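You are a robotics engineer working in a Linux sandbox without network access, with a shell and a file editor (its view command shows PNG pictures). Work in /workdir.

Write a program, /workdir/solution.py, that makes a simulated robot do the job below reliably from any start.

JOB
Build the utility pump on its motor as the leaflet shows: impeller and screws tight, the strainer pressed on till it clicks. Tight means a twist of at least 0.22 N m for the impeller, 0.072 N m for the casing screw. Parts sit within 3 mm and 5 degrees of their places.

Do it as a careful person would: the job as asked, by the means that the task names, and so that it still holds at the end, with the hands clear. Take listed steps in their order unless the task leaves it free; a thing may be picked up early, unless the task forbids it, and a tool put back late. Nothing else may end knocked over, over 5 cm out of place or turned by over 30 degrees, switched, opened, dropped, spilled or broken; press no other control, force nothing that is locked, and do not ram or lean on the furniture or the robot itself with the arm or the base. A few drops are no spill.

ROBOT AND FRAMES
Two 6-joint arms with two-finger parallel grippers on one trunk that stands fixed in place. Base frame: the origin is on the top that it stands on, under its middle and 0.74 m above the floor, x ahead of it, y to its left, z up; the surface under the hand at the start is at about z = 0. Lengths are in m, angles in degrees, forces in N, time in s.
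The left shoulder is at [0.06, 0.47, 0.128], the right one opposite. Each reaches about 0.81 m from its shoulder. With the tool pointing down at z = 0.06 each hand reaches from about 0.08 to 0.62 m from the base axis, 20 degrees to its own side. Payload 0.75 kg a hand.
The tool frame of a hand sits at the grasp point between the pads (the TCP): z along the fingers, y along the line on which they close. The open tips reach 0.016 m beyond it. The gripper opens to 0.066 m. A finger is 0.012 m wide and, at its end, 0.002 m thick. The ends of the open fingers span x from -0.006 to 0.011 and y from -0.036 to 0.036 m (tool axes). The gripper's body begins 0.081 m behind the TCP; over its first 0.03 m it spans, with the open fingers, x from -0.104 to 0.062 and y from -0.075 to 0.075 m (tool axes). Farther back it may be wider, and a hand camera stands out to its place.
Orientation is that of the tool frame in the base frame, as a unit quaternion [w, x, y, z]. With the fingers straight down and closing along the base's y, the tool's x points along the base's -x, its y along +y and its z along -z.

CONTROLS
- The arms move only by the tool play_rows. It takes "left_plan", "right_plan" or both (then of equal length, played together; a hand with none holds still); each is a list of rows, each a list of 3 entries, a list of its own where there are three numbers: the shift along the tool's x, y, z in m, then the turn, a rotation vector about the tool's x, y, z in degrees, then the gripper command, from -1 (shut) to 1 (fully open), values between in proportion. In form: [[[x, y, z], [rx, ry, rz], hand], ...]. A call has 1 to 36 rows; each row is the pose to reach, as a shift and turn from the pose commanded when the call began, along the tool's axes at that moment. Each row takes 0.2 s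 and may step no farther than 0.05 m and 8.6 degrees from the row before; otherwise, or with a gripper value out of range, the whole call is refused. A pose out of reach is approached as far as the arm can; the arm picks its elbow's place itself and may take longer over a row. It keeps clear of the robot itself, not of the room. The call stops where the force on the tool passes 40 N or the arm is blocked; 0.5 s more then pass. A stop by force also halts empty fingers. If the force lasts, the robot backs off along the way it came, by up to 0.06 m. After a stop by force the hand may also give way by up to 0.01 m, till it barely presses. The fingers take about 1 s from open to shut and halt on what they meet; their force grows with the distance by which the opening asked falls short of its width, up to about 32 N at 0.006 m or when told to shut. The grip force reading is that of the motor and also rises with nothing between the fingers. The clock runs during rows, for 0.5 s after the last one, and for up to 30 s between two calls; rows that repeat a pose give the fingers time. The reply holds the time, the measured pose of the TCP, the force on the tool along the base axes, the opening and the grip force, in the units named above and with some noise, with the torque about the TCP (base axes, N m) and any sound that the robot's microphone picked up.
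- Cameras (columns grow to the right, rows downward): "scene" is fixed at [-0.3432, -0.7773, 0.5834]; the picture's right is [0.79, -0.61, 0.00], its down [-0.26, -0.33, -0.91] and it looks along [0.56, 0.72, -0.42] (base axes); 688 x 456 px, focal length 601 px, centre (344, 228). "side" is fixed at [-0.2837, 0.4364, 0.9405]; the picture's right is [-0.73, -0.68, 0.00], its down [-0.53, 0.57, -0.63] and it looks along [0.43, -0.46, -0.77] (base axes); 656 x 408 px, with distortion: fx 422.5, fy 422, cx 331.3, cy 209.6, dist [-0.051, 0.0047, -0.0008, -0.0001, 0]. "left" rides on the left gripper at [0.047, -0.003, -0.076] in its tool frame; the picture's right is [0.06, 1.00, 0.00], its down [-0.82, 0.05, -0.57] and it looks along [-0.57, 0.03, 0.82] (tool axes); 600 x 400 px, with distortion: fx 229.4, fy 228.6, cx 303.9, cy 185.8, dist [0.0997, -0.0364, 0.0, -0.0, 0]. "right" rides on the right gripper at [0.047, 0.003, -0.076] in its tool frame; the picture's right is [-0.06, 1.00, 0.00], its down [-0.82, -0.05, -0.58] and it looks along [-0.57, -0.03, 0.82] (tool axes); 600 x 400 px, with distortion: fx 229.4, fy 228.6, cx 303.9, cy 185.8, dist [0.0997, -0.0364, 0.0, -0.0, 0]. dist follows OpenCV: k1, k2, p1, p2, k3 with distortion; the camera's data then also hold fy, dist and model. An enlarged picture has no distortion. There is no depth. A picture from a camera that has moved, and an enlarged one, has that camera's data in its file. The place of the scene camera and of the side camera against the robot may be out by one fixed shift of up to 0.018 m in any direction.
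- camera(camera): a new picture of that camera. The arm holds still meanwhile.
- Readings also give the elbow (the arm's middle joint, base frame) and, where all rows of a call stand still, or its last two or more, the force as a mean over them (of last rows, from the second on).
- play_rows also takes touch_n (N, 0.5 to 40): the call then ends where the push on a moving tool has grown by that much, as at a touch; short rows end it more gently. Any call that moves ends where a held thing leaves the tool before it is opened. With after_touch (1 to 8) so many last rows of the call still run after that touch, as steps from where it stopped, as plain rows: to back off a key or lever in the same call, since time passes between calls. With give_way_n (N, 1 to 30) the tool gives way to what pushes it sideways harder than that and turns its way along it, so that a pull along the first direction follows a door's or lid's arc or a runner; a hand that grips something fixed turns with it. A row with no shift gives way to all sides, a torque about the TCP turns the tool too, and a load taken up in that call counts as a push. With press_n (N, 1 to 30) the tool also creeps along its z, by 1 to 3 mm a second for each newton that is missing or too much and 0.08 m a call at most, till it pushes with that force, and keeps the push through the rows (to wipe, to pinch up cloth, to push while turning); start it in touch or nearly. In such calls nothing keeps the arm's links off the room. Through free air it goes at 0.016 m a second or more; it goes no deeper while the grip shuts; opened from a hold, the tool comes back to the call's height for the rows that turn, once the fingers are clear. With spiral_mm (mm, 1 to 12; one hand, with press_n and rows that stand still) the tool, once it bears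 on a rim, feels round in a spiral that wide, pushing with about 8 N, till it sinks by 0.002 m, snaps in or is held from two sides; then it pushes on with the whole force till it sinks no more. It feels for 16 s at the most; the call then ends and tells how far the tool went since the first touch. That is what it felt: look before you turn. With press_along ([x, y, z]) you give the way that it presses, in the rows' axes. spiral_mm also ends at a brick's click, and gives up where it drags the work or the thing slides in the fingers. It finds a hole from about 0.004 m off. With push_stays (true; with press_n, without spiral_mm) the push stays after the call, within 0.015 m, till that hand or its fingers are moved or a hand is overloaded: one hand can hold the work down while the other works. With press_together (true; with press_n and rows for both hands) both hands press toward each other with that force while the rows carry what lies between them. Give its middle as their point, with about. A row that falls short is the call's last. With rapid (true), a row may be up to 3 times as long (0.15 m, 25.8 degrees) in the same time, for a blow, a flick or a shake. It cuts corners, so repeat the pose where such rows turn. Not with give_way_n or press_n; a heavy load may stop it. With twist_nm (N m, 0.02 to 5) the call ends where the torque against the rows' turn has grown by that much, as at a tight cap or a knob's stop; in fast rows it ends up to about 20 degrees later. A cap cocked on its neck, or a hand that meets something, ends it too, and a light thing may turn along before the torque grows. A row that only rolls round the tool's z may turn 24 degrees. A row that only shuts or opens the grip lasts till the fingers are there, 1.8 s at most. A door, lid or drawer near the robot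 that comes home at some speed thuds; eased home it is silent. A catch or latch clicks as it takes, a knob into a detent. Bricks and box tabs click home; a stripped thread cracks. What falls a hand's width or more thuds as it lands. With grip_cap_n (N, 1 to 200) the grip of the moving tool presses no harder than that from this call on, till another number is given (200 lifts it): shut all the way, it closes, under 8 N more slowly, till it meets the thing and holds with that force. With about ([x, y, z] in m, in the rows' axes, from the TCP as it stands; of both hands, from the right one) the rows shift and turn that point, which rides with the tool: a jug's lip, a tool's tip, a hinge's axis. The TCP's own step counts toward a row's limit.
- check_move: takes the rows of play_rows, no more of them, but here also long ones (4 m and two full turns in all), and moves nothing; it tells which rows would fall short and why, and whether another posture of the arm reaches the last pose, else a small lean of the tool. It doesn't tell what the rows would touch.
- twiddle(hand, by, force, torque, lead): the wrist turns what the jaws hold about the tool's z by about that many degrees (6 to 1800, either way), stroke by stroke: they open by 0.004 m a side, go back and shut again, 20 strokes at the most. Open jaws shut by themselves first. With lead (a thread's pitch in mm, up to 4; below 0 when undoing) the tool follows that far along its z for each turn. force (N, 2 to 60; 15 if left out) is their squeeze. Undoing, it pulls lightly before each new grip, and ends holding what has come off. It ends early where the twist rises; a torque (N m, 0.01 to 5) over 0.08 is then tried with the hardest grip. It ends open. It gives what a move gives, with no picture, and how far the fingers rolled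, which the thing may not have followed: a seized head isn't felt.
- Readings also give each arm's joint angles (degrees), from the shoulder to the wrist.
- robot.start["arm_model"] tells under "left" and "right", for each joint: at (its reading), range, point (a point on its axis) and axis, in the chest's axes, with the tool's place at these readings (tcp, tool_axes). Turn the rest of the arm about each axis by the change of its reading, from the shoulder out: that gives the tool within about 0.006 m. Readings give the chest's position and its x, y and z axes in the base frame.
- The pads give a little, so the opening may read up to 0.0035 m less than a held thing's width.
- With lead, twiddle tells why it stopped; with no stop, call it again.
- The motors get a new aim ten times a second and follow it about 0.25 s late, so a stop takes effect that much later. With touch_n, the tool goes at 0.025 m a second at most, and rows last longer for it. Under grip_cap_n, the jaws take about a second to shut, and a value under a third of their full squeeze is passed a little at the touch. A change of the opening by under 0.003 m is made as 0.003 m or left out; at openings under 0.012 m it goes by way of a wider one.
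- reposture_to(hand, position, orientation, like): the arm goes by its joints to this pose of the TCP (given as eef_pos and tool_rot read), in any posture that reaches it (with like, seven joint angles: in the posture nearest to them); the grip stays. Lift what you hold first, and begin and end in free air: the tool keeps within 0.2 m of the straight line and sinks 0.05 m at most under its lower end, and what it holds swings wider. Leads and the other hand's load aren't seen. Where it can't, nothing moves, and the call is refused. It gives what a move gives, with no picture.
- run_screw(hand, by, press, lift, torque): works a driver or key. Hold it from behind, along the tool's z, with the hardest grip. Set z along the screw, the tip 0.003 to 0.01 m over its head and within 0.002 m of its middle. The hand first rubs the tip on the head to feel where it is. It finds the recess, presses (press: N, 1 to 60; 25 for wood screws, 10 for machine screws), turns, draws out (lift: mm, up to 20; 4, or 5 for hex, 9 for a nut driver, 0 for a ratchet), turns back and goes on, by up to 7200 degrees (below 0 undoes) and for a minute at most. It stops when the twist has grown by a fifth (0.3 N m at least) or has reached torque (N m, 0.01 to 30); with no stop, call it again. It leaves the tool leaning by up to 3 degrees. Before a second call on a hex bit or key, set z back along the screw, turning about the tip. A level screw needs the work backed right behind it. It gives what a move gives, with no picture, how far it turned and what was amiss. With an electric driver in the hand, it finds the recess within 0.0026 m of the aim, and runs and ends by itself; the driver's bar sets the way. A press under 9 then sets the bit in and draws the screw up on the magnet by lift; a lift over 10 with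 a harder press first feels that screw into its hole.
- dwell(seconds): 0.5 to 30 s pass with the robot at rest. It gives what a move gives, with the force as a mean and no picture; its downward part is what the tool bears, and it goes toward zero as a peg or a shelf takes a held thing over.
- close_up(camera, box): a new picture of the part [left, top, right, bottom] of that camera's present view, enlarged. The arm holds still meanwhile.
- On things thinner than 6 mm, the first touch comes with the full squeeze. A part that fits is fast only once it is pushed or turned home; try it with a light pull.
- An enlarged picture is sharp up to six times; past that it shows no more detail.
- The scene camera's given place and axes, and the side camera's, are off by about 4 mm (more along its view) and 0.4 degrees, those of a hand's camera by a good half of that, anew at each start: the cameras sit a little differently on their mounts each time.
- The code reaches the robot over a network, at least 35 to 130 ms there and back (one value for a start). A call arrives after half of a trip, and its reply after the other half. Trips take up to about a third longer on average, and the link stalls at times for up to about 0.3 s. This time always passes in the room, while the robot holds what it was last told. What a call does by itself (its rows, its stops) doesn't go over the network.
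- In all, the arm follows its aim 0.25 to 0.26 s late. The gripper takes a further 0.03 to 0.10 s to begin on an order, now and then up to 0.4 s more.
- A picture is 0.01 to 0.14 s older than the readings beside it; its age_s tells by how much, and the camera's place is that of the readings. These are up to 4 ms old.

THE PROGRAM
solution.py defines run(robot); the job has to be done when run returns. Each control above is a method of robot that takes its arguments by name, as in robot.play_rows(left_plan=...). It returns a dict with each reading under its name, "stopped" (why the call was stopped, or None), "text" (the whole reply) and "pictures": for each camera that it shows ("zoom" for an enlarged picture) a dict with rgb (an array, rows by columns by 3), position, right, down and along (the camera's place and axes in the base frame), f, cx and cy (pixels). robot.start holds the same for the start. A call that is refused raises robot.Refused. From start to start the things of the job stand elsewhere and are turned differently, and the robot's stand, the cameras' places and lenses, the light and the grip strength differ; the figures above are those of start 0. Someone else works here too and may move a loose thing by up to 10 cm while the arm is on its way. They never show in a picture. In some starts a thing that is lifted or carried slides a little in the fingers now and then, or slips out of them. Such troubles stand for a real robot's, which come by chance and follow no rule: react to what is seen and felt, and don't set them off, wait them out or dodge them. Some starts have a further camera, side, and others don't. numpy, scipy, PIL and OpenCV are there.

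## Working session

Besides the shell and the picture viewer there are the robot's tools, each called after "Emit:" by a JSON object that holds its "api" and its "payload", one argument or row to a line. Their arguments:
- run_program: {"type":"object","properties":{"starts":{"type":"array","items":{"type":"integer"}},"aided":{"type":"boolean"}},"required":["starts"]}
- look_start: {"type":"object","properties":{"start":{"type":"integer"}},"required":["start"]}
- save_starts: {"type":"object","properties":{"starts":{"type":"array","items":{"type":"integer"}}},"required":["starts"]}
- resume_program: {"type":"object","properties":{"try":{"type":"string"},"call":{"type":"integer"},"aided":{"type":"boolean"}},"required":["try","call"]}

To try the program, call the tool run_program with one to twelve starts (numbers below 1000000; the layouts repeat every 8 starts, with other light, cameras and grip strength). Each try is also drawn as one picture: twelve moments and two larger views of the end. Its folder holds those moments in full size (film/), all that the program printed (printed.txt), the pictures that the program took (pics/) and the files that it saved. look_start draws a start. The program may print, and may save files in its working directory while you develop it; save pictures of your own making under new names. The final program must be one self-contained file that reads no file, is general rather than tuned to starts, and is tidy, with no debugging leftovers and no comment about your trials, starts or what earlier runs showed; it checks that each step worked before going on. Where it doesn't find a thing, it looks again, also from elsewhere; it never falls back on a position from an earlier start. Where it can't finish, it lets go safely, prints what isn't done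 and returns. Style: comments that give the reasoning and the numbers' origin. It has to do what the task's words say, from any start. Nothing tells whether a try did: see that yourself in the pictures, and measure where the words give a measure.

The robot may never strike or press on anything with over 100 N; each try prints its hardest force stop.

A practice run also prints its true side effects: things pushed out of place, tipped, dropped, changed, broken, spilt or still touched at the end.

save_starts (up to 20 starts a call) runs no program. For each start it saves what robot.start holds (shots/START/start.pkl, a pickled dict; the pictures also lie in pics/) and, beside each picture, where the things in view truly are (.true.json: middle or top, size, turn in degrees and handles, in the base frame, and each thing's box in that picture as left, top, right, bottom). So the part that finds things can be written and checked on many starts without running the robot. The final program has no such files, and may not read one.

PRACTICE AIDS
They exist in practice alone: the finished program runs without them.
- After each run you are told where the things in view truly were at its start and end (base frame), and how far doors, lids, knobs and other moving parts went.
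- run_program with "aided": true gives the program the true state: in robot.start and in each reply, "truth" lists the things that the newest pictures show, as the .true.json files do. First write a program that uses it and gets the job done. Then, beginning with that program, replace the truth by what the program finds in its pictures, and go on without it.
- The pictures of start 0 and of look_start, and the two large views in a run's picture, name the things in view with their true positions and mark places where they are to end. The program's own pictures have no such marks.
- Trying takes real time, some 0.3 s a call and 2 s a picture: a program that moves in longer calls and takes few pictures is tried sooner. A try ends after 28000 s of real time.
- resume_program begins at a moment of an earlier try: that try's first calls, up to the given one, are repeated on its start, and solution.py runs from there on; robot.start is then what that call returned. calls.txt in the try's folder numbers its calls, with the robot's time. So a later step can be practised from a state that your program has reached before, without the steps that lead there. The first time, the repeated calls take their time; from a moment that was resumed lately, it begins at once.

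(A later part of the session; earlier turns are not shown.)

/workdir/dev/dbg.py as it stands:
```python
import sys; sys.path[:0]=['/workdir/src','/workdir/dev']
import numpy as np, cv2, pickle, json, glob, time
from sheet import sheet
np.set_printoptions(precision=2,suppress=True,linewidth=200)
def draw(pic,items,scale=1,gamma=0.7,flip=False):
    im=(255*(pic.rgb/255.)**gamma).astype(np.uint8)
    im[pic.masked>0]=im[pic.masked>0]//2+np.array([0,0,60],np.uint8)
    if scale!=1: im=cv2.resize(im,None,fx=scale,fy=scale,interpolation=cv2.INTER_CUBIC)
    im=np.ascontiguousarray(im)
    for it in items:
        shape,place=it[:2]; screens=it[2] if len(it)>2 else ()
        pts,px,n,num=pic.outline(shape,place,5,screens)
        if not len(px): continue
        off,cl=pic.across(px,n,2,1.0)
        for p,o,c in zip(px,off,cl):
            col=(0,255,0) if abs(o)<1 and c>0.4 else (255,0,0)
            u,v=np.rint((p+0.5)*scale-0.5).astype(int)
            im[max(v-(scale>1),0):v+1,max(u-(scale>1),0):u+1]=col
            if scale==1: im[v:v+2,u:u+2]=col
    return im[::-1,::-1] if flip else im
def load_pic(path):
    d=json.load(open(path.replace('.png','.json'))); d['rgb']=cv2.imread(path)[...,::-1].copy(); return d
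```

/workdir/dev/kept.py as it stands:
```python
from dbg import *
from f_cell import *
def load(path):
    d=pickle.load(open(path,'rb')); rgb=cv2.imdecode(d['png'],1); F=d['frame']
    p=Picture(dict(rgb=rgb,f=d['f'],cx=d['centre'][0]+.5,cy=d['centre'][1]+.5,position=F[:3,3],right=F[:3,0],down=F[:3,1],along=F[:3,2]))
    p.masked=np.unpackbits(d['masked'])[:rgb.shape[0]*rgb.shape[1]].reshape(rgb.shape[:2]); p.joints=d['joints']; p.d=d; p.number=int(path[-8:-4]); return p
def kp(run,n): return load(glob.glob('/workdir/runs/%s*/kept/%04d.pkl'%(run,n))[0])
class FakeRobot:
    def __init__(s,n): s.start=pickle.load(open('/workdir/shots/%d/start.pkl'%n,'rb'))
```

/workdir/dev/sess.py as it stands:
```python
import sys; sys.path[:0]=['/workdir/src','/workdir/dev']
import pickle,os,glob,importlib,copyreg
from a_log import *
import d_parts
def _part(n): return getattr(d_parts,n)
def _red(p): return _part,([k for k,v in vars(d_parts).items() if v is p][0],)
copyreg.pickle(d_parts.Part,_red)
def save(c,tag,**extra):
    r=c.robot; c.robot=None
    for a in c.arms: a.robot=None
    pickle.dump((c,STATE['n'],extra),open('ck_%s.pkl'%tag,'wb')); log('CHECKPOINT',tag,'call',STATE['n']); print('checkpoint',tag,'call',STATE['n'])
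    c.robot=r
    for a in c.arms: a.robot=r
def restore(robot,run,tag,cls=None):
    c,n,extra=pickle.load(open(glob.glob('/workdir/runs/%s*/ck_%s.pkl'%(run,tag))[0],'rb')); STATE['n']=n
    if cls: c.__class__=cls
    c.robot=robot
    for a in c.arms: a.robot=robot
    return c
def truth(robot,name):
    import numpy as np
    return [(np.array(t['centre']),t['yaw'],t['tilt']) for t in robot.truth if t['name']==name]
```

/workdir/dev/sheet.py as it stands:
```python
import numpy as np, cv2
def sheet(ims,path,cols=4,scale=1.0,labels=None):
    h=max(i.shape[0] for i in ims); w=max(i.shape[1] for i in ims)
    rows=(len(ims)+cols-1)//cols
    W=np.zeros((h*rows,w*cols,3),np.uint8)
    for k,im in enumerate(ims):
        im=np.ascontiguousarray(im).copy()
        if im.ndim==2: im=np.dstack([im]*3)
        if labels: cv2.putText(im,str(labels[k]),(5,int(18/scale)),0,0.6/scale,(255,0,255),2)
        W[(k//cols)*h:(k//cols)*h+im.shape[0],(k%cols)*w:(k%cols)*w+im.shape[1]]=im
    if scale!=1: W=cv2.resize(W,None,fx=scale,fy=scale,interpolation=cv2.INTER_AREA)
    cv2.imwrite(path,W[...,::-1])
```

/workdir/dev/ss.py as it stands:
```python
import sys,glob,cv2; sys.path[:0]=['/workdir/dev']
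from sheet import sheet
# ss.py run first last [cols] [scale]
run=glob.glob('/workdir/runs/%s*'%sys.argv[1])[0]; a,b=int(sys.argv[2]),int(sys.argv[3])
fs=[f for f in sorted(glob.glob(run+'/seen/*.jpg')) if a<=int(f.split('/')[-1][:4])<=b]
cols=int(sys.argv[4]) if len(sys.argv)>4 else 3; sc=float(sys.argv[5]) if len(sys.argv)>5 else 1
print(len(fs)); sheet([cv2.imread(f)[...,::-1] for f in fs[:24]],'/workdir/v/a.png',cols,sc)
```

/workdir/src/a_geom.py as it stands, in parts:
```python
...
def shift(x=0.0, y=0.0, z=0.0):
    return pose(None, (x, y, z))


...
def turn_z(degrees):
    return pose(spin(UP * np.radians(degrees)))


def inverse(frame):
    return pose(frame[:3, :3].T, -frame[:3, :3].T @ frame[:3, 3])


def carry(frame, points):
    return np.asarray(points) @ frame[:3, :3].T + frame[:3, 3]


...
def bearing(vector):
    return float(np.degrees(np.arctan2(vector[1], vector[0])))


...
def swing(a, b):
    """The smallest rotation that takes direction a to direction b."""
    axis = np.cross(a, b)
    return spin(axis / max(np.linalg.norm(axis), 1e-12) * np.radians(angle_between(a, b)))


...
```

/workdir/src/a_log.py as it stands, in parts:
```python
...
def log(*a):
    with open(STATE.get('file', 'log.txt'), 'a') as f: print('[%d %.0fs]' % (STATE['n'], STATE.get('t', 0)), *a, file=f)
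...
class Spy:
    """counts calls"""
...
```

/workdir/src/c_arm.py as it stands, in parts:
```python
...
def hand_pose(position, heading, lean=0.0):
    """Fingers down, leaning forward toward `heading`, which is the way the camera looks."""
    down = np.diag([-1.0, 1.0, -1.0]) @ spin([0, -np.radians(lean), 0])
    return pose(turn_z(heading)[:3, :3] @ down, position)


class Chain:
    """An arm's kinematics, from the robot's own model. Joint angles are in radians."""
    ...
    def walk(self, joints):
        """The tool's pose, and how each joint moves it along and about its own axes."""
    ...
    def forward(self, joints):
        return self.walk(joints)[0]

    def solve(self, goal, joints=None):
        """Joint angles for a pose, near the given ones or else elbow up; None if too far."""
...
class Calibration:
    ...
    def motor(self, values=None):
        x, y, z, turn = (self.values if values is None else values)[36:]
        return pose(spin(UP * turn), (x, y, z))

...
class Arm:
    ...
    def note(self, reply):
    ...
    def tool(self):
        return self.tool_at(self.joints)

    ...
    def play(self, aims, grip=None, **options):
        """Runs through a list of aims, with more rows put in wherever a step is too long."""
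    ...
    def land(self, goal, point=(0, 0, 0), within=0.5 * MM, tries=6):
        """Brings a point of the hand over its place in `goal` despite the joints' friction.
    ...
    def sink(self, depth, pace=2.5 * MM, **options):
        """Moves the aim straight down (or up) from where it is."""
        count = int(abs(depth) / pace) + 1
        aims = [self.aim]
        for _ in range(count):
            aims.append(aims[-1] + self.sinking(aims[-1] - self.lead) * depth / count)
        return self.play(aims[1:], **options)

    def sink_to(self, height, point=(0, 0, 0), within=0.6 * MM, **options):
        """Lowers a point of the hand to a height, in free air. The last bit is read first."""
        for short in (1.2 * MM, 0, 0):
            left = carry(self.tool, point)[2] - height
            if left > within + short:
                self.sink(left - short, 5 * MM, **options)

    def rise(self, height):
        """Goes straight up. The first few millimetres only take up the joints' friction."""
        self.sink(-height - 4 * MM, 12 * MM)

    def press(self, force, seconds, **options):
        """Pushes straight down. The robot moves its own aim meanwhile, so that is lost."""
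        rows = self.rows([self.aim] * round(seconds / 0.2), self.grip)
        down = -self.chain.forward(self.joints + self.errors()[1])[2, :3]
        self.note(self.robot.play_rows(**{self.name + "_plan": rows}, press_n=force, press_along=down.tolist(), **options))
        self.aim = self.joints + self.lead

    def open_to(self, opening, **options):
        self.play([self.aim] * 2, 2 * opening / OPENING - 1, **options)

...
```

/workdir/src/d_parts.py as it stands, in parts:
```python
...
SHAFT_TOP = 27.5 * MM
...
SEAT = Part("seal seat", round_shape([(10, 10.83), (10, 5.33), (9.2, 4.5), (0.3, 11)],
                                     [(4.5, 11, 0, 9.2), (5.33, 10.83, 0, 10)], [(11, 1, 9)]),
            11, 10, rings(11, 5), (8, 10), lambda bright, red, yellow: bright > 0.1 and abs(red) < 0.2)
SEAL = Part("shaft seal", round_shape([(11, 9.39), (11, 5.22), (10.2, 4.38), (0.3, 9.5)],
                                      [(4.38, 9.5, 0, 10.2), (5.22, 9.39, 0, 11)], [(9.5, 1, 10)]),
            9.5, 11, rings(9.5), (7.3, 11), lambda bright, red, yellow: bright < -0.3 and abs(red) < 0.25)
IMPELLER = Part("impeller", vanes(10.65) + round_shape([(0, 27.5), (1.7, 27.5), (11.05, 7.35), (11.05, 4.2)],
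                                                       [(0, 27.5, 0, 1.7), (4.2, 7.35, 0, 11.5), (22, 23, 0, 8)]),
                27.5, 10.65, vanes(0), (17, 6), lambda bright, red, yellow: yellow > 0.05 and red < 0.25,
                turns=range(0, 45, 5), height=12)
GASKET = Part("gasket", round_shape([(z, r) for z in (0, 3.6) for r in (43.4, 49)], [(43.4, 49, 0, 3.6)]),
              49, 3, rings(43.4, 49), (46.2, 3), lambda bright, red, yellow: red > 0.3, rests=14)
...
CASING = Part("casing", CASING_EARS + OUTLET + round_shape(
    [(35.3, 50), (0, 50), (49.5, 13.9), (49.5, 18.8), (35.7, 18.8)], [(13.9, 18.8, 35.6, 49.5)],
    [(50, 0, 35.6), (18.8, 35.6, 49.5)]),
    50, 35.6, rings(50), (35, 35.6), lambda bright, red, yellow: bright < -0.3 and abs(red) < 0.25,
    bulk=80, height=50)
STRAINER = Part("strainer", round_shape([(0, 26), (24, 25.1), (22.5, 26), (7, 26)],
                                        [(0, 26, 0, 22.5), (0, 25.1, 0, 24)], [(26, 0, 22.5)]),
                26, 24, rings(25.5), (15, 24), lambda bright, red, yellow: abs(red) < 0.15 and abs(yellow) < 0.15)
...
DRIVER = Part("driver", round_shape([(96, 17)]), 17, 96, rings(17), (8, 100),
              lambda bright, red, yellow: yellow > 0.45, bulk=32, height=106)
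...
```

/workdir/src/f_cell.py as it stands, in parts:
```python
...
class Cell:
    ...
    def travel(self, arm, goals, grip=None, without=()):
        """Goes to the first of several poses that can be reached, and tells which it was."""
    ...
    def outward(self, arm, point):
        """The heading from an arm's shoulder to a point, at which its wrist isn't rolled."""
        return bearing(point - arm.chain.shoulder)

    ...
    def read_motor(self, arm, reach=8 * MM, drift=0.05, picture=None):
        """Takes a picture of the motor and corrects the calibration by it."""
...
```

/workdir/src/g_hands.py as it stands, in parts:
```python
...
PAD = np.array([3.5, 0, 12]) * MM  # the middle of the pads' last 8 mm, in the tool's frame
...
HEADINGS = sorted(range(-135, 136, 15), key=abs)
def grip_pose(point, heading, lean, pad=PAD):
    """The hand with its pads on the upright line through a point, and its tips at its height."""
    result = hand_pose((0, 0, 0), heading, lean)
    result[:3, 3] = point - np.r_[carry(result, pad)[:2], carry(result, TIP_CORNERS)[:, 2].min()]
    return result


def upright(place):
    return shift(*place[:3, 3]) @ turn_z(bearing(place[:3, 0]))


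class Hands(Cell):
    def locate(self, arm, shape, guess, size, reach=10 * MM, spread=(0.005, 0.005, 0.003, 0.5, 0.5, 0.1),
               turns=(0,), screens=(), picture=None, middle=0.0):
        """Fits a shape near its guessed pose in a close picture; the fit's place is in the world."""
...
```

```bash
cd /workdir; cat > dev/exp.py <<'E'
import sys; sys.path[:0]=['/workdir/src','/workdir/dev']
from g_hands import *
from sess import *
NAMES={SEAT:'seal seat',SEAL:'shaft seal',IMPELLER:'impeller',GASKET:'casing gasket',CASING:'volute casing',STRAINER:'inlet strainer',DRIVER:'stubby screwdriver'}
HELD=(0.002,0.001,0.002,2,2,.1)
def tr(robot,part): 
    return [(np.round(p*1000),y,t) for p,y,t in truth(robot,NAMES[part] if part in NAMES else part)]
def take(c,a,part,tips=0.003,pad=PAD,lean=0,off=lambda place,h:np.zeros(3),headings=HEADINGS,width=None,cap=200,shut=0):
    robot=c.robot
    for rep in range(3):
        place=c.places[part]; P=place[:3,3]; out=c.outward(a,P)
        a.grip=min(1,2*((width or 2*part.radius)+0.024)/OPENING-1)
        gs=[grip_pose(P+UP*tips+off(place,out+h),out+h,lean,pad) for h in headings]
        k=c.travel(a,[shift(z=0.04)@g for g in gs],without=(part,)); h=out+headings[k]
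        size=2.4*part.radius+0.025
        turns=[t-bearing(place[:3,0]) for t in part.turns] if len(part.turns)>1 else (0,)
        seen=c.locate(a,part.shape,place,size,0.02,(0.005,0.005,0.003,.5,.5,4),turns); P=seen.place[:3,3]; log(P*1000)
        if seen.score>0.3: break
        robot.camera(camera='side'); P,yaw,_=truth(robot,NAMES[part])[0]; c.places[part]=shift(P[0]-0.008,P[1],part.rests)@turn_z(yaw+90)
    g=grip_pose(P+UP*tips+off(seen.place,h),h,lean,pad)
    a.land(shift(z=part.height-tips+0.004)@g,within=0.001)
    seen=c.locate(a,part.shape,upright(seen.place),size-0.01,spread=(0.005,0.005,0.003,.5,.5,2)); P=seen.place[:3,3]; log(P*1000)
    g=grip_pose(P+UP*tips+off(seen.place,h),h,lean,pad)
    a.sink_to(g[2,3]); log('at grasp',gap(g,a.tool)[:3]*1000,a.force)
    a.open_to(shut,grip_cap_n=cap); log('shut',a.opening,a.reply[a.name+'_gripper_force'],gap(g,a.tool)[:3]*1000,a.force)
    held=inverse(a.tool)@upright(seen.place); held[1,3]=(inverse(g)@seen.place)[1,3]
    a.rise(0.03)
    seen=c.locate(a,part.shape,a.tool@held,size-0.012,0.004,HELD[:5]+(3,)); held=inverse(a.tool)@seen.place; log('held',held[:3,3]*1000,held[:3,2])
    c.loads[a.name]=(part,held); del c.places[part]
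    return held
def rel(c,a,held):
    T=inverse(c.motor)@a.tool@held; return np.r_[T[:3,3]*1000,np.degrees(T[:2,2]),bearing(T[:3,0])]
def over(c,a,held,z,heading,lean=0):
    T=hand_pose((0,0,0),heading,lean); T[:3,:3]=swing((T@held)[:3,2],UP)@T[:3,:3]
    T[:3,3]=c.motor[:3,3]+UP*z-carry(T,held[:3,3]); return T
E
cat > solution.py <<'E'
import sys; sys.path[:0]=['/workdir/src','/workdir/dev']
from exp import *
def run(robot):
    robot=Spy(robot); c=restore(robot,'015','cal'); L,R=c.arms; a=L
    for part,foot in ((SEAT,0),(SEAL,0.010)):
        held=take(c,a,part)
        out=c.outward(a,c.motor[:3,3])
        c.travel(a,[over(c,a,held,0.05,out)]); c.read_motor(a)
        a.land(over(c,a,held,SHAFT_TOP+0.004,out),held[:3,3],0.0006); c.read_motor(a)
        seen=c.locate(a,part.shape,a.tool@held,0.035,0.004,HELD); log('part over motor',(inverse(c.motor)@seen.place)[:3,3]*1000)
        F0=a.force[2]
        for i in range(16):
            a.sink(0.004); log('sink',rel(c,a,held),a.force)
            if a.force[2]-F0>9: break
        for f,t in ((15,2),(20,2),(25,2),(25,2)):
            a.press(f,t); log('press',f,rel(c,a,held),a.force,a.torque)
        c.locate(a,part.shape,a.tool@held,0.05,0.004,HELD)
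        a.open_to(2*part.radius+0.012); del c.loads[a.name]; log('opened',rel(c,a,held),a.force); a.rise(0.04); c.read_motor(a)
        seen=c.locate(a,part.shape,c.motor@shift(z=foot),0.05); log('placed',(inverse(c.motor)@seen.place)[:3,3]*1000,tr(robot,part))
        c.built.append((part.shape,shift(z=foot)))
    save(c,'seals')
    part=IMPELLER
    held=take(c,a,part,0.0015,np.zeros(3))
    c.travel(a,[over(c,a,held,0.06,out)]); c.read_motor(a)
    a.land(over(c,a,held,SHAFT_TOP+0.004,out),held[:3,3],0.0006); c.read_motor(a)
    seen=c.locate(a,part.shape,a.tool@held,0.07,0.004,HELD); log('part over motor',(inverse(c.motor)@seen.place)[:3,3]*1000)
    F0=a.force[2]
    for i in range(16):
        a.sink(0.002); log('sink',rel(c,a,held),a.force)
        if a.force[2]-F0>6: break
    c.locate(a,part.shape,a.tool@held,0.07,0.004,HELD)
    save(c,'imp')
E
```

```text
(no output)
```

Emit:
{"api": "resume_program", "payload": {
  "try": "015_start15",
  "call": 54,
  "aided": true
}}

```text
start 15: the program crashed; ended at 144 s after 78 calls; force stops 0; side effects: none; picture: runs/017_start15/film.png
truly, at the start (base frame, m): seal seat middle [0.036, 0.229, 0.005], turned -107.0 degrees; shaft seal middle [-0.038, 0.166, 0.006], turned -94.0 degrees; casing gasket middle [0.231, 0.377, 0.016], turned -128.0 degrees; volute casing middle [0.281, -0.207, 0.025], turned -89.0 degrees; impeller middle [0.257, 0.225, 0.006], turned -76.0 degrees; casing screw middle [0.017, -0.115, 0.029], turned -76.0 degrees; casing screw middle [0.037, -0.193, 0.029], turned -76.0 degrees; inlet strainer middle [0.228, -0.396, 0.012], turned -61.0 degrees; leaflet middle [0.476, 0.14, 0.133], turned -79.0 degrees; gasket rest middle [0.231, 0.377, 0.007],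 turned -128.0 degrees; stubby screwdriver middle [0.05, -0.284, 0.054], turned 83.0 degrees; driver holder middle [0.052, -0.287, 0.018], turned -87.0 degrees
truly, at the end (base frame, m): seal seat middle [0.176, 0.03, 0.105], turned -85.0 degrees; shaft seal middle [0.176, 0.03, 0.117], turned -63.0 degrees; casing gasket middle [0.231, 0.377, 0.016], turned -128.0 degrees; volute casing middle [0.281, -0.207, 0.025], turned -89.0 degrees; impeller middle [0.257, 0.225, 0.006], turned -76.0 degrees; casing screw middle [0.017, -0.115, 0.029], turned -76.0 degrees; casing screw middle [0.027, -0.154, 0.029], turned -76.0 degrees; casing screw middle [0.037, -0.193, 0.029], turned -76.0 degrees; inlet strainer middle [0.228, -0.396, 0.012], turned -61.0 degrees; gasket rest middle [0.231, 0.377, 0.007], turned -128.0 degrees; leaflet middle [0.476, 0.14, 0.133], turned -79.0 degrees; stubby screwdriver middle [0.05, -0.284, 0.054], turned 83.0 degrees; driver holder middle [0.052, -0.287, 0.018], turned -87.0 degrees; screw holder middle [0.027, -0.154, 0.012], turned -76.0 degrees
checkpoint seals call 130
Traceback (most recent call last):
  File "solution.py", line 23, in run
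    held=take(c,a,part,0.0015,np.zeros(3))
  File "/workdir/dev/exp.py", line 14, in take
    k=c.travel(a,[shift(z=0.04)@g for g in gs],without=(part,)); h=out+headings[k]
  File "/workdir/src/f_cell.py", line 100, in travel
    arm.go(*way, grip=grip)
    ~~~~~~^^^^^^^^^^^^^^^^^
  File "/workdir/src/c_arm.py", line 274, in go
    raise Trouble(f"the {self.name} arm was stopped on its way")
c_arm.Trouble: the left arm was stopped on its way
```

```bash
cd /workdir; grep -v calibration runs/017_start15/log.txt | cut -c1-200; python3 dev/ss.py 017 55 140 5 0.5
```

```text
[57 55s]   locate 0.04 356 [ 8.03 18.81  3.36] [ 0.01 -0.03 -0.  ]
[57 55s] [ 49.18 244.64   3.36]
[61 56s]   locate 0.70 449 [-0.89  1.39  0.15] [ 0.16 -0.16 -0.03]
[61 56s] [  9.64 165.61   0.15]
[62 58s]   land [ 4.73 -2.34  1.29] 0.96 [0. 0. 0. 0. 0. 0.]
[63 60s]   land [ 0.81 -0.42  0.55] 0.49 [0.41 0.13 0.14 1.05 0.09 0.09]
[64 60s]   locate 0.64 555 [ 0.04  0.11 -0.02] [-0.04 -0.25 -0.  ]
[64 60s] [  9.72 165.7    0.14]
[66 62s] at grasp [-0.34  0.67  0.6 ] [ 0.2 -2.4  3.6]
[67 64s] shut 0.0211 32.7 [0.09 0.19 0.92] [0.9  0.03 4.08]
[69 65s]   locate 0.55 440 [-0.68  0.07 -0.59] [1.61 0.88 0.01]
[69 65s] held [ 2.32  0.09 18.48] [-0.03  0.01 -1.  ]
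[73 70s]   land [-2.39 -0.41  1.66] 0.36 [0.41 0.13 0.14 1.05 0.09 0.09]
[74 72s]   land [-0.16  0.21 -2.42] 0.27 [ 0.18  0.01  0.65  0.87 -0.55  0.07]
[75 74s]   land [-0.69 -0.21  1.8 ] 0.15 [ 0.29  0.03  0.15  0.62 -0.01  0.3 ]
[76 76s]   land [0.19 0.15 0.28] 0.21 [ 0.27  0.07  0.44  0.47 -0.34  0.31]
[78 76s]   locate 0.52 503 [ 0.01  0.06 -0.07] [ 0.13 -1.25 -0.  ]
[78 76s] part over motor [-0.53  1.07 31.54]
[79 77s] sink [ 0.02 -0.27 28.63 -0.11  0.1   2.14] [ 0.8 -1.6  4.5]
[80 78s] sink [ 0.27 -0.6  25.72 -0.28  0.09  2.15] [ 1.6 -2.6  4.9]
[81 79s] sink [ 0.63 -0.76 20.81 -0.28  0.09  2.15] [ 0.6 -2.1  4.5]
[82 80s] sink [ 0.64 -0.73 17.4  -0.37  0.16  2.15] [ 0.9 -2.7  5.2]
[83 81s] sink [ 1.01 -0.68 13.69 -0.36  0.16  2.15] [ 2.6 -3.1  4.1]
[84 82s] sink [ 0.79 -0.64  8.98 -0.36  0.16  1.98] [ 2.5 -2.6  4.4]
[85 83s] sink [ 0.89 -1.01  4.96 -0.45  0.24  2.07] [ 3.  -3.3  4.9]
[86 84s] sink [ 0.97 -0.86  1.05 -0.45  0.24  2.07] [ 1.  -2.1  3.3]
[87 85s] sink [ 1.15 -1.07  0.05 -0.45  0.24  2.07] [ 2.8 -5.7 11.2]
[88 86s] sink [ 1.16 -1.08  0.1  -0.47  0.56  2.07] [ 1.6 -2.8 14.6]
[89 89s] press 15 [ 1.26 -1.5   0.05 -0.49  0.89  2.07] [ 1.35 -1.59 17.49] [ 0.59  0.21 -0.13]
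[90 91s] press 20 [ 1.3  -1.54  0.08 -0.6   1.28  2.07] [ 0.92  1.34 23.04] [ 0.74  0.36 -0.15]
[91 94s] press 25 [ 1.44 -1.52  0.04 -0.69  1.52  2.07] [ 0.32  3.09 28.5 ] [ 0.85  0.41 -0.1 ]
[92 96s] press 25 [ 1.44 -1.52  0.04 -0.69  1.52  2.07] [ 0.05  4.32 29.16] [ 0.88  0.42 -0.12]
[93 96s]   locate 0.40 348 [-0.83  1.11  0.59] [-2.59 -1.29  0.  ]
[94 98s] opened [ 7.37 -0.12  0.07 -0.77  1.6   2.81] [ 0.99  5.29 28.65]
[97 100s]   locate 0.38 463 [0.4  0.08 0.34] [-1.49 -0.99  0.  ]
[97 100s] placed [0.4  0.08 0.34] [(array([176.,  30., 105.]), -86.0, 0)]
[100 103s]   locate 0.62 445 [-7.82  0.39 -0.83] [ 0.84 -0.21 -0.  ]
[100 103s] [-45.77 166.94  -0.83]
[101 106s]   land [  2.41   1.13 -14.38] 1.07 [ 0.27  0.07  0.44  0.47 -0.34  0.31]
[102 107s]   land [-1.83  2.42 -2.55] 0.39 [ 0.79 -2.   -0.21  0.15  1.5   0.48]
[103 109s]   land [-0.89 -0.12 -0.77] 0.38 [ 0.38 -2.16 -0.62  0.08  1.9   0.45]
[104 109s]   locate 0.56 562 [-0.33 -0.27 -0.33] [ 0.54 -0.27 -0.03]
[104 109s] [-46.12 166.69  -1.16]
[106 111s] at grasp [-0.12 -1.04  0.1 ] [-2.  -2.6  3.9]
[107 113s] shut 0.0182 33.2 [ 0.68 -0.78  1.58] [-0.4  -0.97  2.47]
[109 114s]   locate 0.65 441 [-0.54  0.73  0.03] [ 2.35 -0.74 -0.  ]
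[109 114s] held [ 1.95  0.32 17.38] [-0.04 -0.01 -1.  ]
[113 120s]   land [-0.64  3.88  2.48] 0.58 [ 0.38 -2.16 -0.62  0.08  1.9   0.45]
[114 122s]   land [-0.03  0.46 -0.75] 0.29 [ 0.21 -1.62 -0.95  0.51  1.27  0.21]
[116 122s]   locate 0.67 453 [ 0.03 -0.    0.01] [-0.17 -0.08  0.  ]
[116 122s] part over motor [-0.74  1.21 30.91]
[117 123s] sink [-0.37  0.74 26.73  0.11 -0.23 27.05] [ 1.6 -2.4  4.5]
[118 124s] sink [-0.27  0.58 26.01  0.1  -0.07 27.05] [ 2.7 -5.1 10. ]
[119 125s] sink [ 0.1  -0.72 24.62 -0.18  0.48 27.06] [ 1.  -1.4 13.3]
[120 126s] sink [ 0.44 -1.79 21.86 -0.12  0.89 27.14] [ 2.  -3.1 12.4]
[121 127s] sink [ 0.36 -1.93 20.44 -0.21  0.97 27.14] [ 1.7 -0.2 14. ]
[122 130s] press 15 [ 0.46 -1.99 20.22 -0.22  1.13 27.14] [ 1.24 -1.11 18.11] [ 0.4   0.01 -0.07]
[123 132s] press 20 [ 0.88 -2.09 19.03 -0.33  1.69 27.23] [ 1.14  0.22 23.27] [ 0.58  0.07 -0.09]
[124 135s] press 25 [ 1.36 -2.59 14.16 -0.44  2.08 27.3 ] [ 0.97  1.12 27.4 ] [ 0.38  0.11 -0.01]
[125 137s] press 25 [ 1.31 -2.76  8.55 -0.44  2.08 27.3 ] [ 0.19  4.42 27.9 ] [ 0.71  0.   -0.03]
[126 137s]   locate 0.39 314 [-0.51  0.16 -1.27] [ 2.38  0.8  -0.  ]
[127 139s] opened [-4.37 -4.1   8.81 -0.3   2.1  27.22] [-1.41  3.83 30.34]
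[130 140s]   locate 0.43 419 [ 0.15 -0.95 -0.16] [0.11 0.07 0.  ]
[130 140s] placed [ 0.15 -0.95  9.84] [(array([176.,  30., 117.]), -63.0, 2)]
[130 140s] CHECKPOINT seals call 130
[132 144s] STOPPED None [-0.9  -4.27 -1.3   1.76  2.68 -1.55] []
19
```

View /workdir/v/a.png

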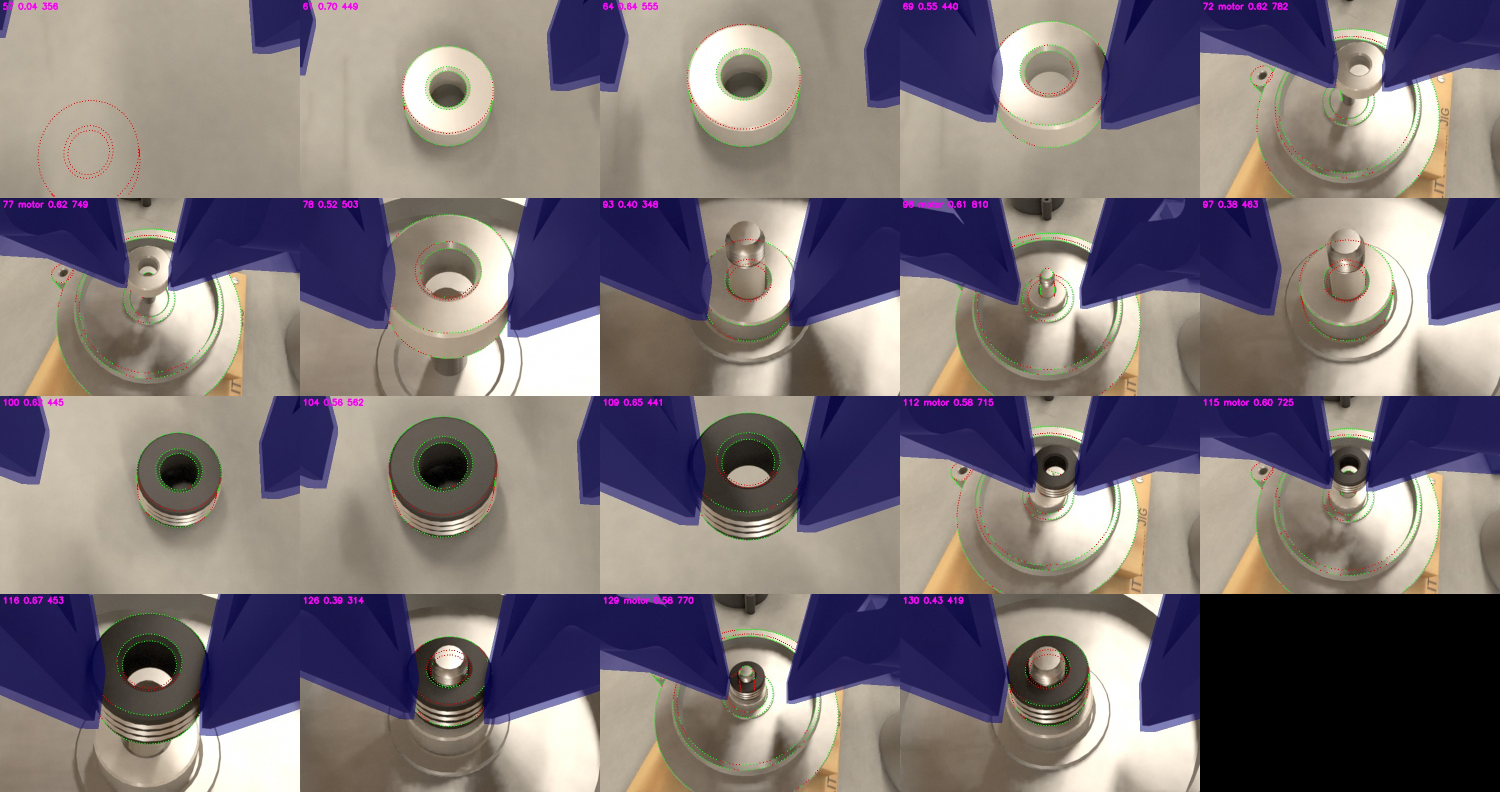

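```bash
cd /workdir; cat > solution.py <<'E'
import sys; sys.path[:0]=['/workdir/src','/workdir/dev']
from exp import *
def run(robot):
    robot=Spy(robot); c=restore(robot,'015','cal'); L,R=c.arms; rng=np.random.default_rng(1); D=[]
    def rec(a,tag): D.append((a.name,tag,a.aim.copy(),a.joints.copy(),a.force.copy(),a.torque.copy()))
    for a,s in ((L,1),(R,-1)):
        for P,h,lean in (((0.22,0.3,0.2),-45,0),((0.3,0.45,0.15),0,0),((0.2,0.15,0.2),-70,20),((0.1,0.2,0.2),-90,0),((0.17,0.03,0.2),-75,20),((0.25,0.2,0.25),0,10)):
            try: c.travel(a,[hand_pose((P[0],P[1]*s,P[2]),h*s,lean)])
            except Trouble as e: log(e); continue
            base=a.aim.copy()
            for i in range(4):
                d=np.radians(rng.choice([-1.5,1.5],6)); a.play([base+d]*6); rec(a,'free')
        c.travel(a,[hand_pose((0.22,0.3*s,0.25),-45*s)])
    a=L; out=c.outward(a,c.motor[:3,3])
    for dx,h in ((0.025,0),(-0.025,60)):
        g=hand_pose(c.motor[:3,3]+(dx,0,0.016),out+h)
        c.travel(a,[shift(z=0.06)@g],grip=-1); a.go(shift(z=0.006)@g)
        for i in range(8):
            a.sink(0.004); a.play([a.aim]*3); rec(a,'press')
        for i in range(4):
            a.sink(-0.008); a.play([a.aim]*3); rec(a,'press')
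        a.rise(0.06)
    for k in range(3):
        T=a.chain.forward(a.joints+np.radians(rng.normal(0,1,6))); q=a.chain.solve(T,a.joints); x,y,z,w=Rotation.from_matrix(T[:3,:3]).as_quat()
        t0=a.reply['t']
        a.note(robot.reposture_to(hand='left',position=T[:3,3].tolist(),orientation=[w,x,y,z],like=a.reply['left_joint angles'])); a.aim=q; log('repost',a.reply['t']-t0,np.degrees(a.aim-a.joints))
        a.play([a.aim]*4); rec(a,'repost')
        a.play([a.aim+np.radians(1.5)]*6); rec(a,'repost')
    pickle.dump(D,open('K.pkl','wb'))
E
```

```text
(no output)
```

Emit:
{"api": "resume_program", "payload": {
  "try": "015_start15",
  "call": 54,
  "aided": true
}}

```text
start 15: the program ran to its end; ended at 249 s after 141 calls; force stops 0; side effects: none; picture: runs/018_start15/film.png
truly, at the start (base frame, m): seal seat middle [0.036, 0.229, 0.005], turned -107.0 degrees; shaft seal middle [-0.038, 0.166, 0.006], turned -94.0 degrees; casing gasket middle [0.231, 0.377, 0.016], turned -128.0 degrees; volute casing middle [0.281, -0.207, 0.025], turned -89.0 degrees; impeller middle [0.257, 0.225, 0.006], turned -76.0 degrees; casing screw middle [0.017, -0.115, 0.029], turned -76.0 degrees; casing screw middle [0.037, -0.193, 0.029], turned -76.0 degrees; inlet strainer middle [0.228, -0.396, 0.012], turned -61.0 degrees; leaflet middle [0.476, 0.14, 0.133], turned -79.0 degrees; gasket rest middle [0.231, 0.377, 0.007], turned -128.0 degrees; stubby screwdriver middle [0.05, -0.284, 0.054], turned 83.0 degrees; driver holder middle [0.052, -0.287, 0.018], turned -87.0 degrees
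truly, at the end (base frame, m): seal seat middle [0.036, 0.229, 0.005], turned -107.0 degrees; shaft seal middle [-0.038, 0.166, 0.006], turned -94.0 degrees; casing gasket middle [0.231, 0.377, 0.016], turned -128.0 degrees; volute casing middle [0.281, -0.207, 0.025], turned -89.0 degrees; impeller middle [0.257, 0.225, 0.006], turned -76.0 degrees; casing screw middle [0.017, -0.115, 0.029], turned -76.0 degrees; casing screw middle [0.027, -0.154, 0.029], turned -76.0 degrees; casing screw middle [0.037, -0.193, 0.029], turned -76.0 degrees; inlet strainer middle [0.228, -0.396, 0.012], turned -61.0 degrees; screw holder middle [0.027, -0.154, 0.012], turned -76.0 degrees; stubby screwdriver middle [0.05, -0.284, 0.054], turned 83.0 degrees; driver holder middle [0.052, -0.287, 0.018], turned -87.0 degrees; gasket rest middle [0.231, 0.377, 0.007], turned -128.0 degrees; leaflet middle [0.476, 0.14, 0.133], turned -79.0 degrees
```

```bash
cd /workdir; grep -v calibration runs/018_start15/log.txt | cut -c1-200; cat > dev/t16.py <<'E'
from kept import *
D=pickle.load(open('/workdir/runs/018_start15/K.pkl','rb'))
ch={n:Chain(FakeRobot(15).start,n) for n in ('left','right')}
def feats(n,q,F,M):
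    T,J=ch[n].walk(q); R=T[:3,:3]; w=np.r_[F@R,M@R]; tau=-J.T@w
    com=np.array([0,0,-0.1]); lev=T[2,:3]@(J[:3]+np.cross(J[3:].T,com).T)
    return tau,lev
for n in ch:
    rows=[d for d in D if d[0]==n and d[1]!='repost']
    E=np.degrees([d[2]-d[3] for d in rows]); FT=[feats(n,*d[3:]) for d in rows]; tau=np.array([f[0] for f in FT]); lev=np.array([f[1] for f in FT])
    co=[]
    for j in range(6):
        A=np.c_[tau[:,j],lev[:,j],np.ones(len(E))]; x=np.linalg.lstsq(A,E[:,j],rcond=1e-3)[0]; r=E[:,j]-A@x; co.append(x)
        print(n,j,'deg/Nm %.2f lev %.2f const %.2f rms %.2f'%(*x,r.std()),'lev range',lev[:,j].min().round(2),lev[:,j].max().round(2),'tau',tau[:,j].min().round(2),tau[:,j].max().round(2), 'free band',np.ptp(E[:24,j]).round(2))
    if n=='left':
        for d in D:
            if d[1]=='repost':
                t,l=feats(n,*d[3:]); print(np.degrees(d[2]-d[3])-[co[j]@(t[j],l[j],1) for j in range(6)])
        for d in D:
            if d[1]=='press': print(d[4],d[5],np.degrees(d[2]-d[3]))
E
python3 dev/t16.py
```

```text
[187 238s] repost 0.799999999999983 [-0.04 -0.25 -0.41 -0.07  0.13 -0.06]
[190 242s] repost 0.799999999999983 [-0.16 -0.4  -0.71 -0.17 -0.09 -0.07]
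[193 246s] repost 0.799999999999983 [ 0.31 -1.13 -0.06 -0.26 -0.11  0.3 ]
left 0 deg/Nm 0.72 lev 0.00 const -0.08 rms 0.21 lev range -0.0 0.0 tau -0.46 0.47 free band 1.43
left 1 deg/Nm 0.18 lev 0.78 const 0.25 rms 0.39 lev range -0.46 -0.23 tau -2.32 13.56 free band 1.61
left 2 deg/Nm 0.18 lev 6.23 const 1.89 rms 0.24 lev range -0.34 -0.29 tau -3.59 7.58 free band 1.52
left 3 deg/Nm 0.73 lev 1.92 const 0.36 rms 0.41 lev range -0.02 0.0 tau -0.31 0.38 free band 1.84
left 4 deg/Nm 0.10 lev -7.57 const -0.46 rms 0.63 lev range -0.04 0.0 tau -2.42 2.12 free band 0.76
left 5 deg/Nm 0.90 lev -0.00 const -0.17 rms 0.24 lev range -0.0 0.0 tau -0.16 0.16 free band 1.22
[ 0.04 -0.41 -0.55 -0.37  0.7   0.1 ]
[ 0.04 -0.55 -0.41 -0.46  0.55  0.15]
[ 0.02 -0.29 -0.58 -0.24  0.8   0.1 ]
[ 0.15 -0.68 -0.46 -0.56  0.63  0.4 ]
[ 0.22 -1.28 -0.74 -0.4   0.34  0.31]
[ 0.15 -0.67 -0.6  -0.33  0.66  0.49]
[ 0.81 -2.35  4.11] [0.11 0.04 0.05] [ 0.17  0.01  0.71  0.39 -0.57 -0.31]
[ 0.22 -1.34  3.16] [0.05 0.01 0.1 ] [ 0.19 -0.04  0.62  0.33 -0.52 -0.43]
[ 1.7  -6.42 10.04] [0.33 0.15 0.16] [ 0.19  0.26  0.78  0.35 -0.72 -0.44]
[ 1.46 -3.62 14.33] [0.48 0.2  0.11] [ 0.17  0.52  1.15  0.41 -1.26 -0.32]
[ 1.01 -1.64 17.25] [0.52 0.24 0.11] [ 0.19  1.14  0.96  0.37 -1.12 -0.28]
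[ 0.24  0.77 20.51] [0.6  0.24 0.05] [ 0.19  1.54  1.13  0.39 -1.44 -0.29]
[-0.01  1.76 25.  ] [0.73 0.28 0.1 ] [ 0.18  1.95  1.28  0.42 -1.74 -0.3 ]
[-0.43  1.66 29.28] [0.85 0.28 0.1 ] [ 0.21  2.4   1.36  0.34 -1.96 -0.24]
[-2.95 11.54 15.41] [0.09 0.09 0.  ] [ 0.23  1.87  0.61  0.28 -0.78 -0.22]
[-1.93  8.42  8.66] [-0.01  0.08  0.05] [ 0.17  1.1   0.25  0.4  -0.11 -0.32]
[-1.9   8.21  0.59] [-0.15 -0.02  0.04] [ 0.14  0.31 -0.1   0.35  0.1  -0.34]
[-2.68  9.96 -3.17] [-0.1  -0.07  0.01] [ 0.13 -0.11 -0.47  0.35 -0.19 -0.34]
[ 1.07 -1.89  4.13] [ 0.13  0.1  -0.12] [ 0.04  0.15  0.44  0.62 -0.35 -0.16]
[ 0.79 -0.33  3.38] [ 0.11  0.1  -0.04] [ 0.01  0.07  0.43  0.67 -0.37 -0.21]
[ 1.97 -6.43 11.1 ] [ 0.28  0.19 -0.09] [ 0.01  0.37  0.6   0.65 -0.48 -0.21]
[ 1.24 -3.15 14.53] [ 0.42  0.22 -0.05] [-0.02  0.68  0.93  0.71 -0.97 -0.23]
[ 0.49 -0.09 17.6 ] [ 0.48  0.26 -0.07] [-0.02  1.08  1.1   0.74 -1.28 -0.25]
[-0.01  4.11 22.12] [ 0.56  0.3  -0.11] [ 0.03  1.46  1.31  0.65 -1.65 -0.16]
[ 0.06  2.76 26.71] [ 0.73  0.37 -0.07] [ 0.04  1.95  1.36  0.63 -1.83 -0.15]
[-0.32  4.2  31.9 ] [ 0.82  0.38 -0.05] [-0.01  2.4   1.45  0.76 -2.08 -0.24]
[-1.23 12.82 17.33] [ 0.04  0.24 -0.11] [-0.03  1.9   0.62  0.77 -0.75 -0.27]
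[-1.19  9.8   9.08] [-0.03  0.18 -0.07] [ 0.01  0.99  0.44  0.65 -0.32 -0.19]
[-1.08  9.26  0.34] [-0.21  0.08 -0.02] [-0.05  0.3  -0.09  0.74  0.07 -0.31]
[-1.56 10.17 -2.94] [-0.13 -0.01 -0.01] [-0.02 -0.12 -0.43  0.64 -0.19 -0.12]
right 0 deg/Nm 0.85 lev 0.00 const -0.16 rms 0.17 lev range -0.0 0.0 tau -0.66 0.36 free band 0.96
right 1 deg/Nm 0.13 lev 3.58 const 0.73 rms 0.34 lev range -0.43 -0.23 tau -1.8 1.2 free band 1.56
right 2 deg/Nm 0.18 lev 7.73 const 2.08 rms 0.21 lev range -0.34 -0.28 tau -3.57 3.11 free band 1.48
right 3 deg/Nm 0.11 lev 6.84 const 0.71 rms 0.34 lev range -0.02 0.0 tau -0.47 0.35 free band 1.28
right 4 deg/Nm 0.01 lev -1.03 const -0.08 rms 0.15 lev range -0.04 0.01 tau -2.07 2.19 free band 0.61
right 5 deg/Nm 2.57 lev -0.00 const -0.27 rms 0.21 lev range -0.0 0.0 tau -0.17 0.17 free band 1.39
```

```bash
cd /workdir; cat > dev/t16.py <<'E'
from kept import *
D=pickle.load(open('/workdir/runs/018_start15/K.pkl','rb'))
ch={n:Chain(FakeRobot(15).start,n) for n in ('left','right')}
def feats(n,q,F,M):
    T,J=ch[n].walk(q); R=T[:3,:3]
    com=np.array([0,0,-0.1]); lev=T[2,:3]@(J[:3]+np.cross(J[3:].T,com).T)
    return -J[:3].T@(F@R),-J[3:].T@(M@R),lev
for n in ch:
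  for tags in (('free',),('free','press'))[:1+(n=='left')]:
    rows=[d for d in D if d[0]==n and d[1] in tags]
    E=np.degrees([d[2]-d[3] for d in rows]); FT=np.array([feats(n,*d[3:]) for d in rows])
    for j in range(6):
        A=np.c_[FT[:,:,j],np.ones(len(E))]; x=np.linalg.lstsq(A,E[:,j],rcond=1e-3)[0]; r=E[:,j]-A@x
        print(n,tags,j,x,'rms %.2f of %.2f'%(r.std(),E[:,j].std()))
for d in D[:12]: print(np.degrees(d[2]-d[3]),d[4],d[5])
E
python3 dev/t16.py
```

```text
left ('free',) 0 [ 0.82  1.31  0.   -0.07] rms 0.26 of 0.34
left ('free',) 1 [0.16 1.28 1.37 0.4 ] rms 0.41 of 0.46
left ('free',) 2 [ 0.19  0.8  -4.77 -1.67] rms 0.16 of 0.49
left ('free',) 3 [  0.51   3.12 -12.49   0.09] rms 0.48 of 0.53
left ('free',) 4 [-0.01  0.1   7.34  0.14] rms 0.17 of 0.21
left ('free',) 5 [ 0.    0.82 -0.   -0.08] rms 0.31 of 0.32
left ('free', 'press') 0 [ 0.7   1.57 -0.   -0.08] rms 0.20 of 0.28
left ('free', 'press') 1 [0.28 1.8  0.97 0.3 ] rms 0.33 of 0.82
left ('free', 'press') 2 [ 0.16 -0.16  6.53  1.97] rms 0.23 of 0.67
left ('free', 'press') 3 [ 0.7  -0.25  2.59  0.33] rms 0.40 of 0.42
left ('free', 'press') 4 [ 0.1   2.14 -3.89 -0.11] rms 0.21 of 0.65
left ('free', 'press') 5 [ 0.    0.9  -0.   -0.17] rms 0.24 of 0.25
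right ('free',) 0 [ 0.85  0.48  0.   -0.15] rms 0.16 of 0.31
right ('free',) 1 [0.13 0.15 3.58 0.73] rms 0.34 of 0.44
right ('free',) 2 [ 0.18 -0.35  8.26  2.24] rms 0.20 of 0.46
right ('free',) 3 [-0.01  0.71  6.08  0.71] rms 0.33 of 0.34
right ('free',) 4 [-0.01  0.85 -1.82 -0.08] rms 0.11 of 0.15
right ('free',) 5 [-0.    2.57 -0.   -0.27] rms 0.21 of 0.35
[-0.15  0.47  0.22  0.14  0.15 -0.07] [-0.41 -1.89  4.55] [0.13 0.07 0.11]
[ 0.45  0.32 -0.68 -0.03  0.13 -0.14] [-2.92  4.89 -5.2 ] [-0.13  0.02  0.1 ]
[-0.04  0.33 -0.71  0.01  0.25  0.44] [-4.89  4.39 -4.91] [-0.07 -0.12 -0.1 ]
[-0.14  0.03  0.16  0.06  0.35  0.24] [ 3.83 -5.56  3.97] [ 0.07  0.   -0.03]
[ 0.69 -0.54 -0.79 -0.76  0.05  0.39] [-0.54  0.84 -5.02] [0.05 0.01 0.08]
[-0.33 -0.27  0.06 -0.74  0.15  0.1 ] [ 7.19 -1.32  2.55] [-0.06  0.11 -0.13]
[ 0.47 -0.24 -0.02 -0.94  0.19  0.51] [ 4.64 -0.53  0.97] [0.06 0.   0.05]
[-0.03 -0.31 -0.78 -0.85  0.08  0.47] [-2.2  -1.3  -5.09] [ 0.   -0.03  0.04]
[ 0.11  0.34 -0.69  0.49 -0.17 -0.12] [-2.59  7.64 -4.22] [ 0.1  -0.05  0.01]
[-0.06 -0.37  0.16  0.5   0.12 -0.32] [ 4.64 -7.37  3.49] [ 0.15  0.07 -0.07]
[-0.27  0.45 -0.85  0.25  0.12  0.06] [-3.92  6.86 -4.  ] [ 0.03 -0.05 -0.1 ]
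[-0.35  0.39 -0.68  0.36  0.14 -0.18] [-3.79  4.96 -4.07] [-0.07 -0.07  0.04]
```

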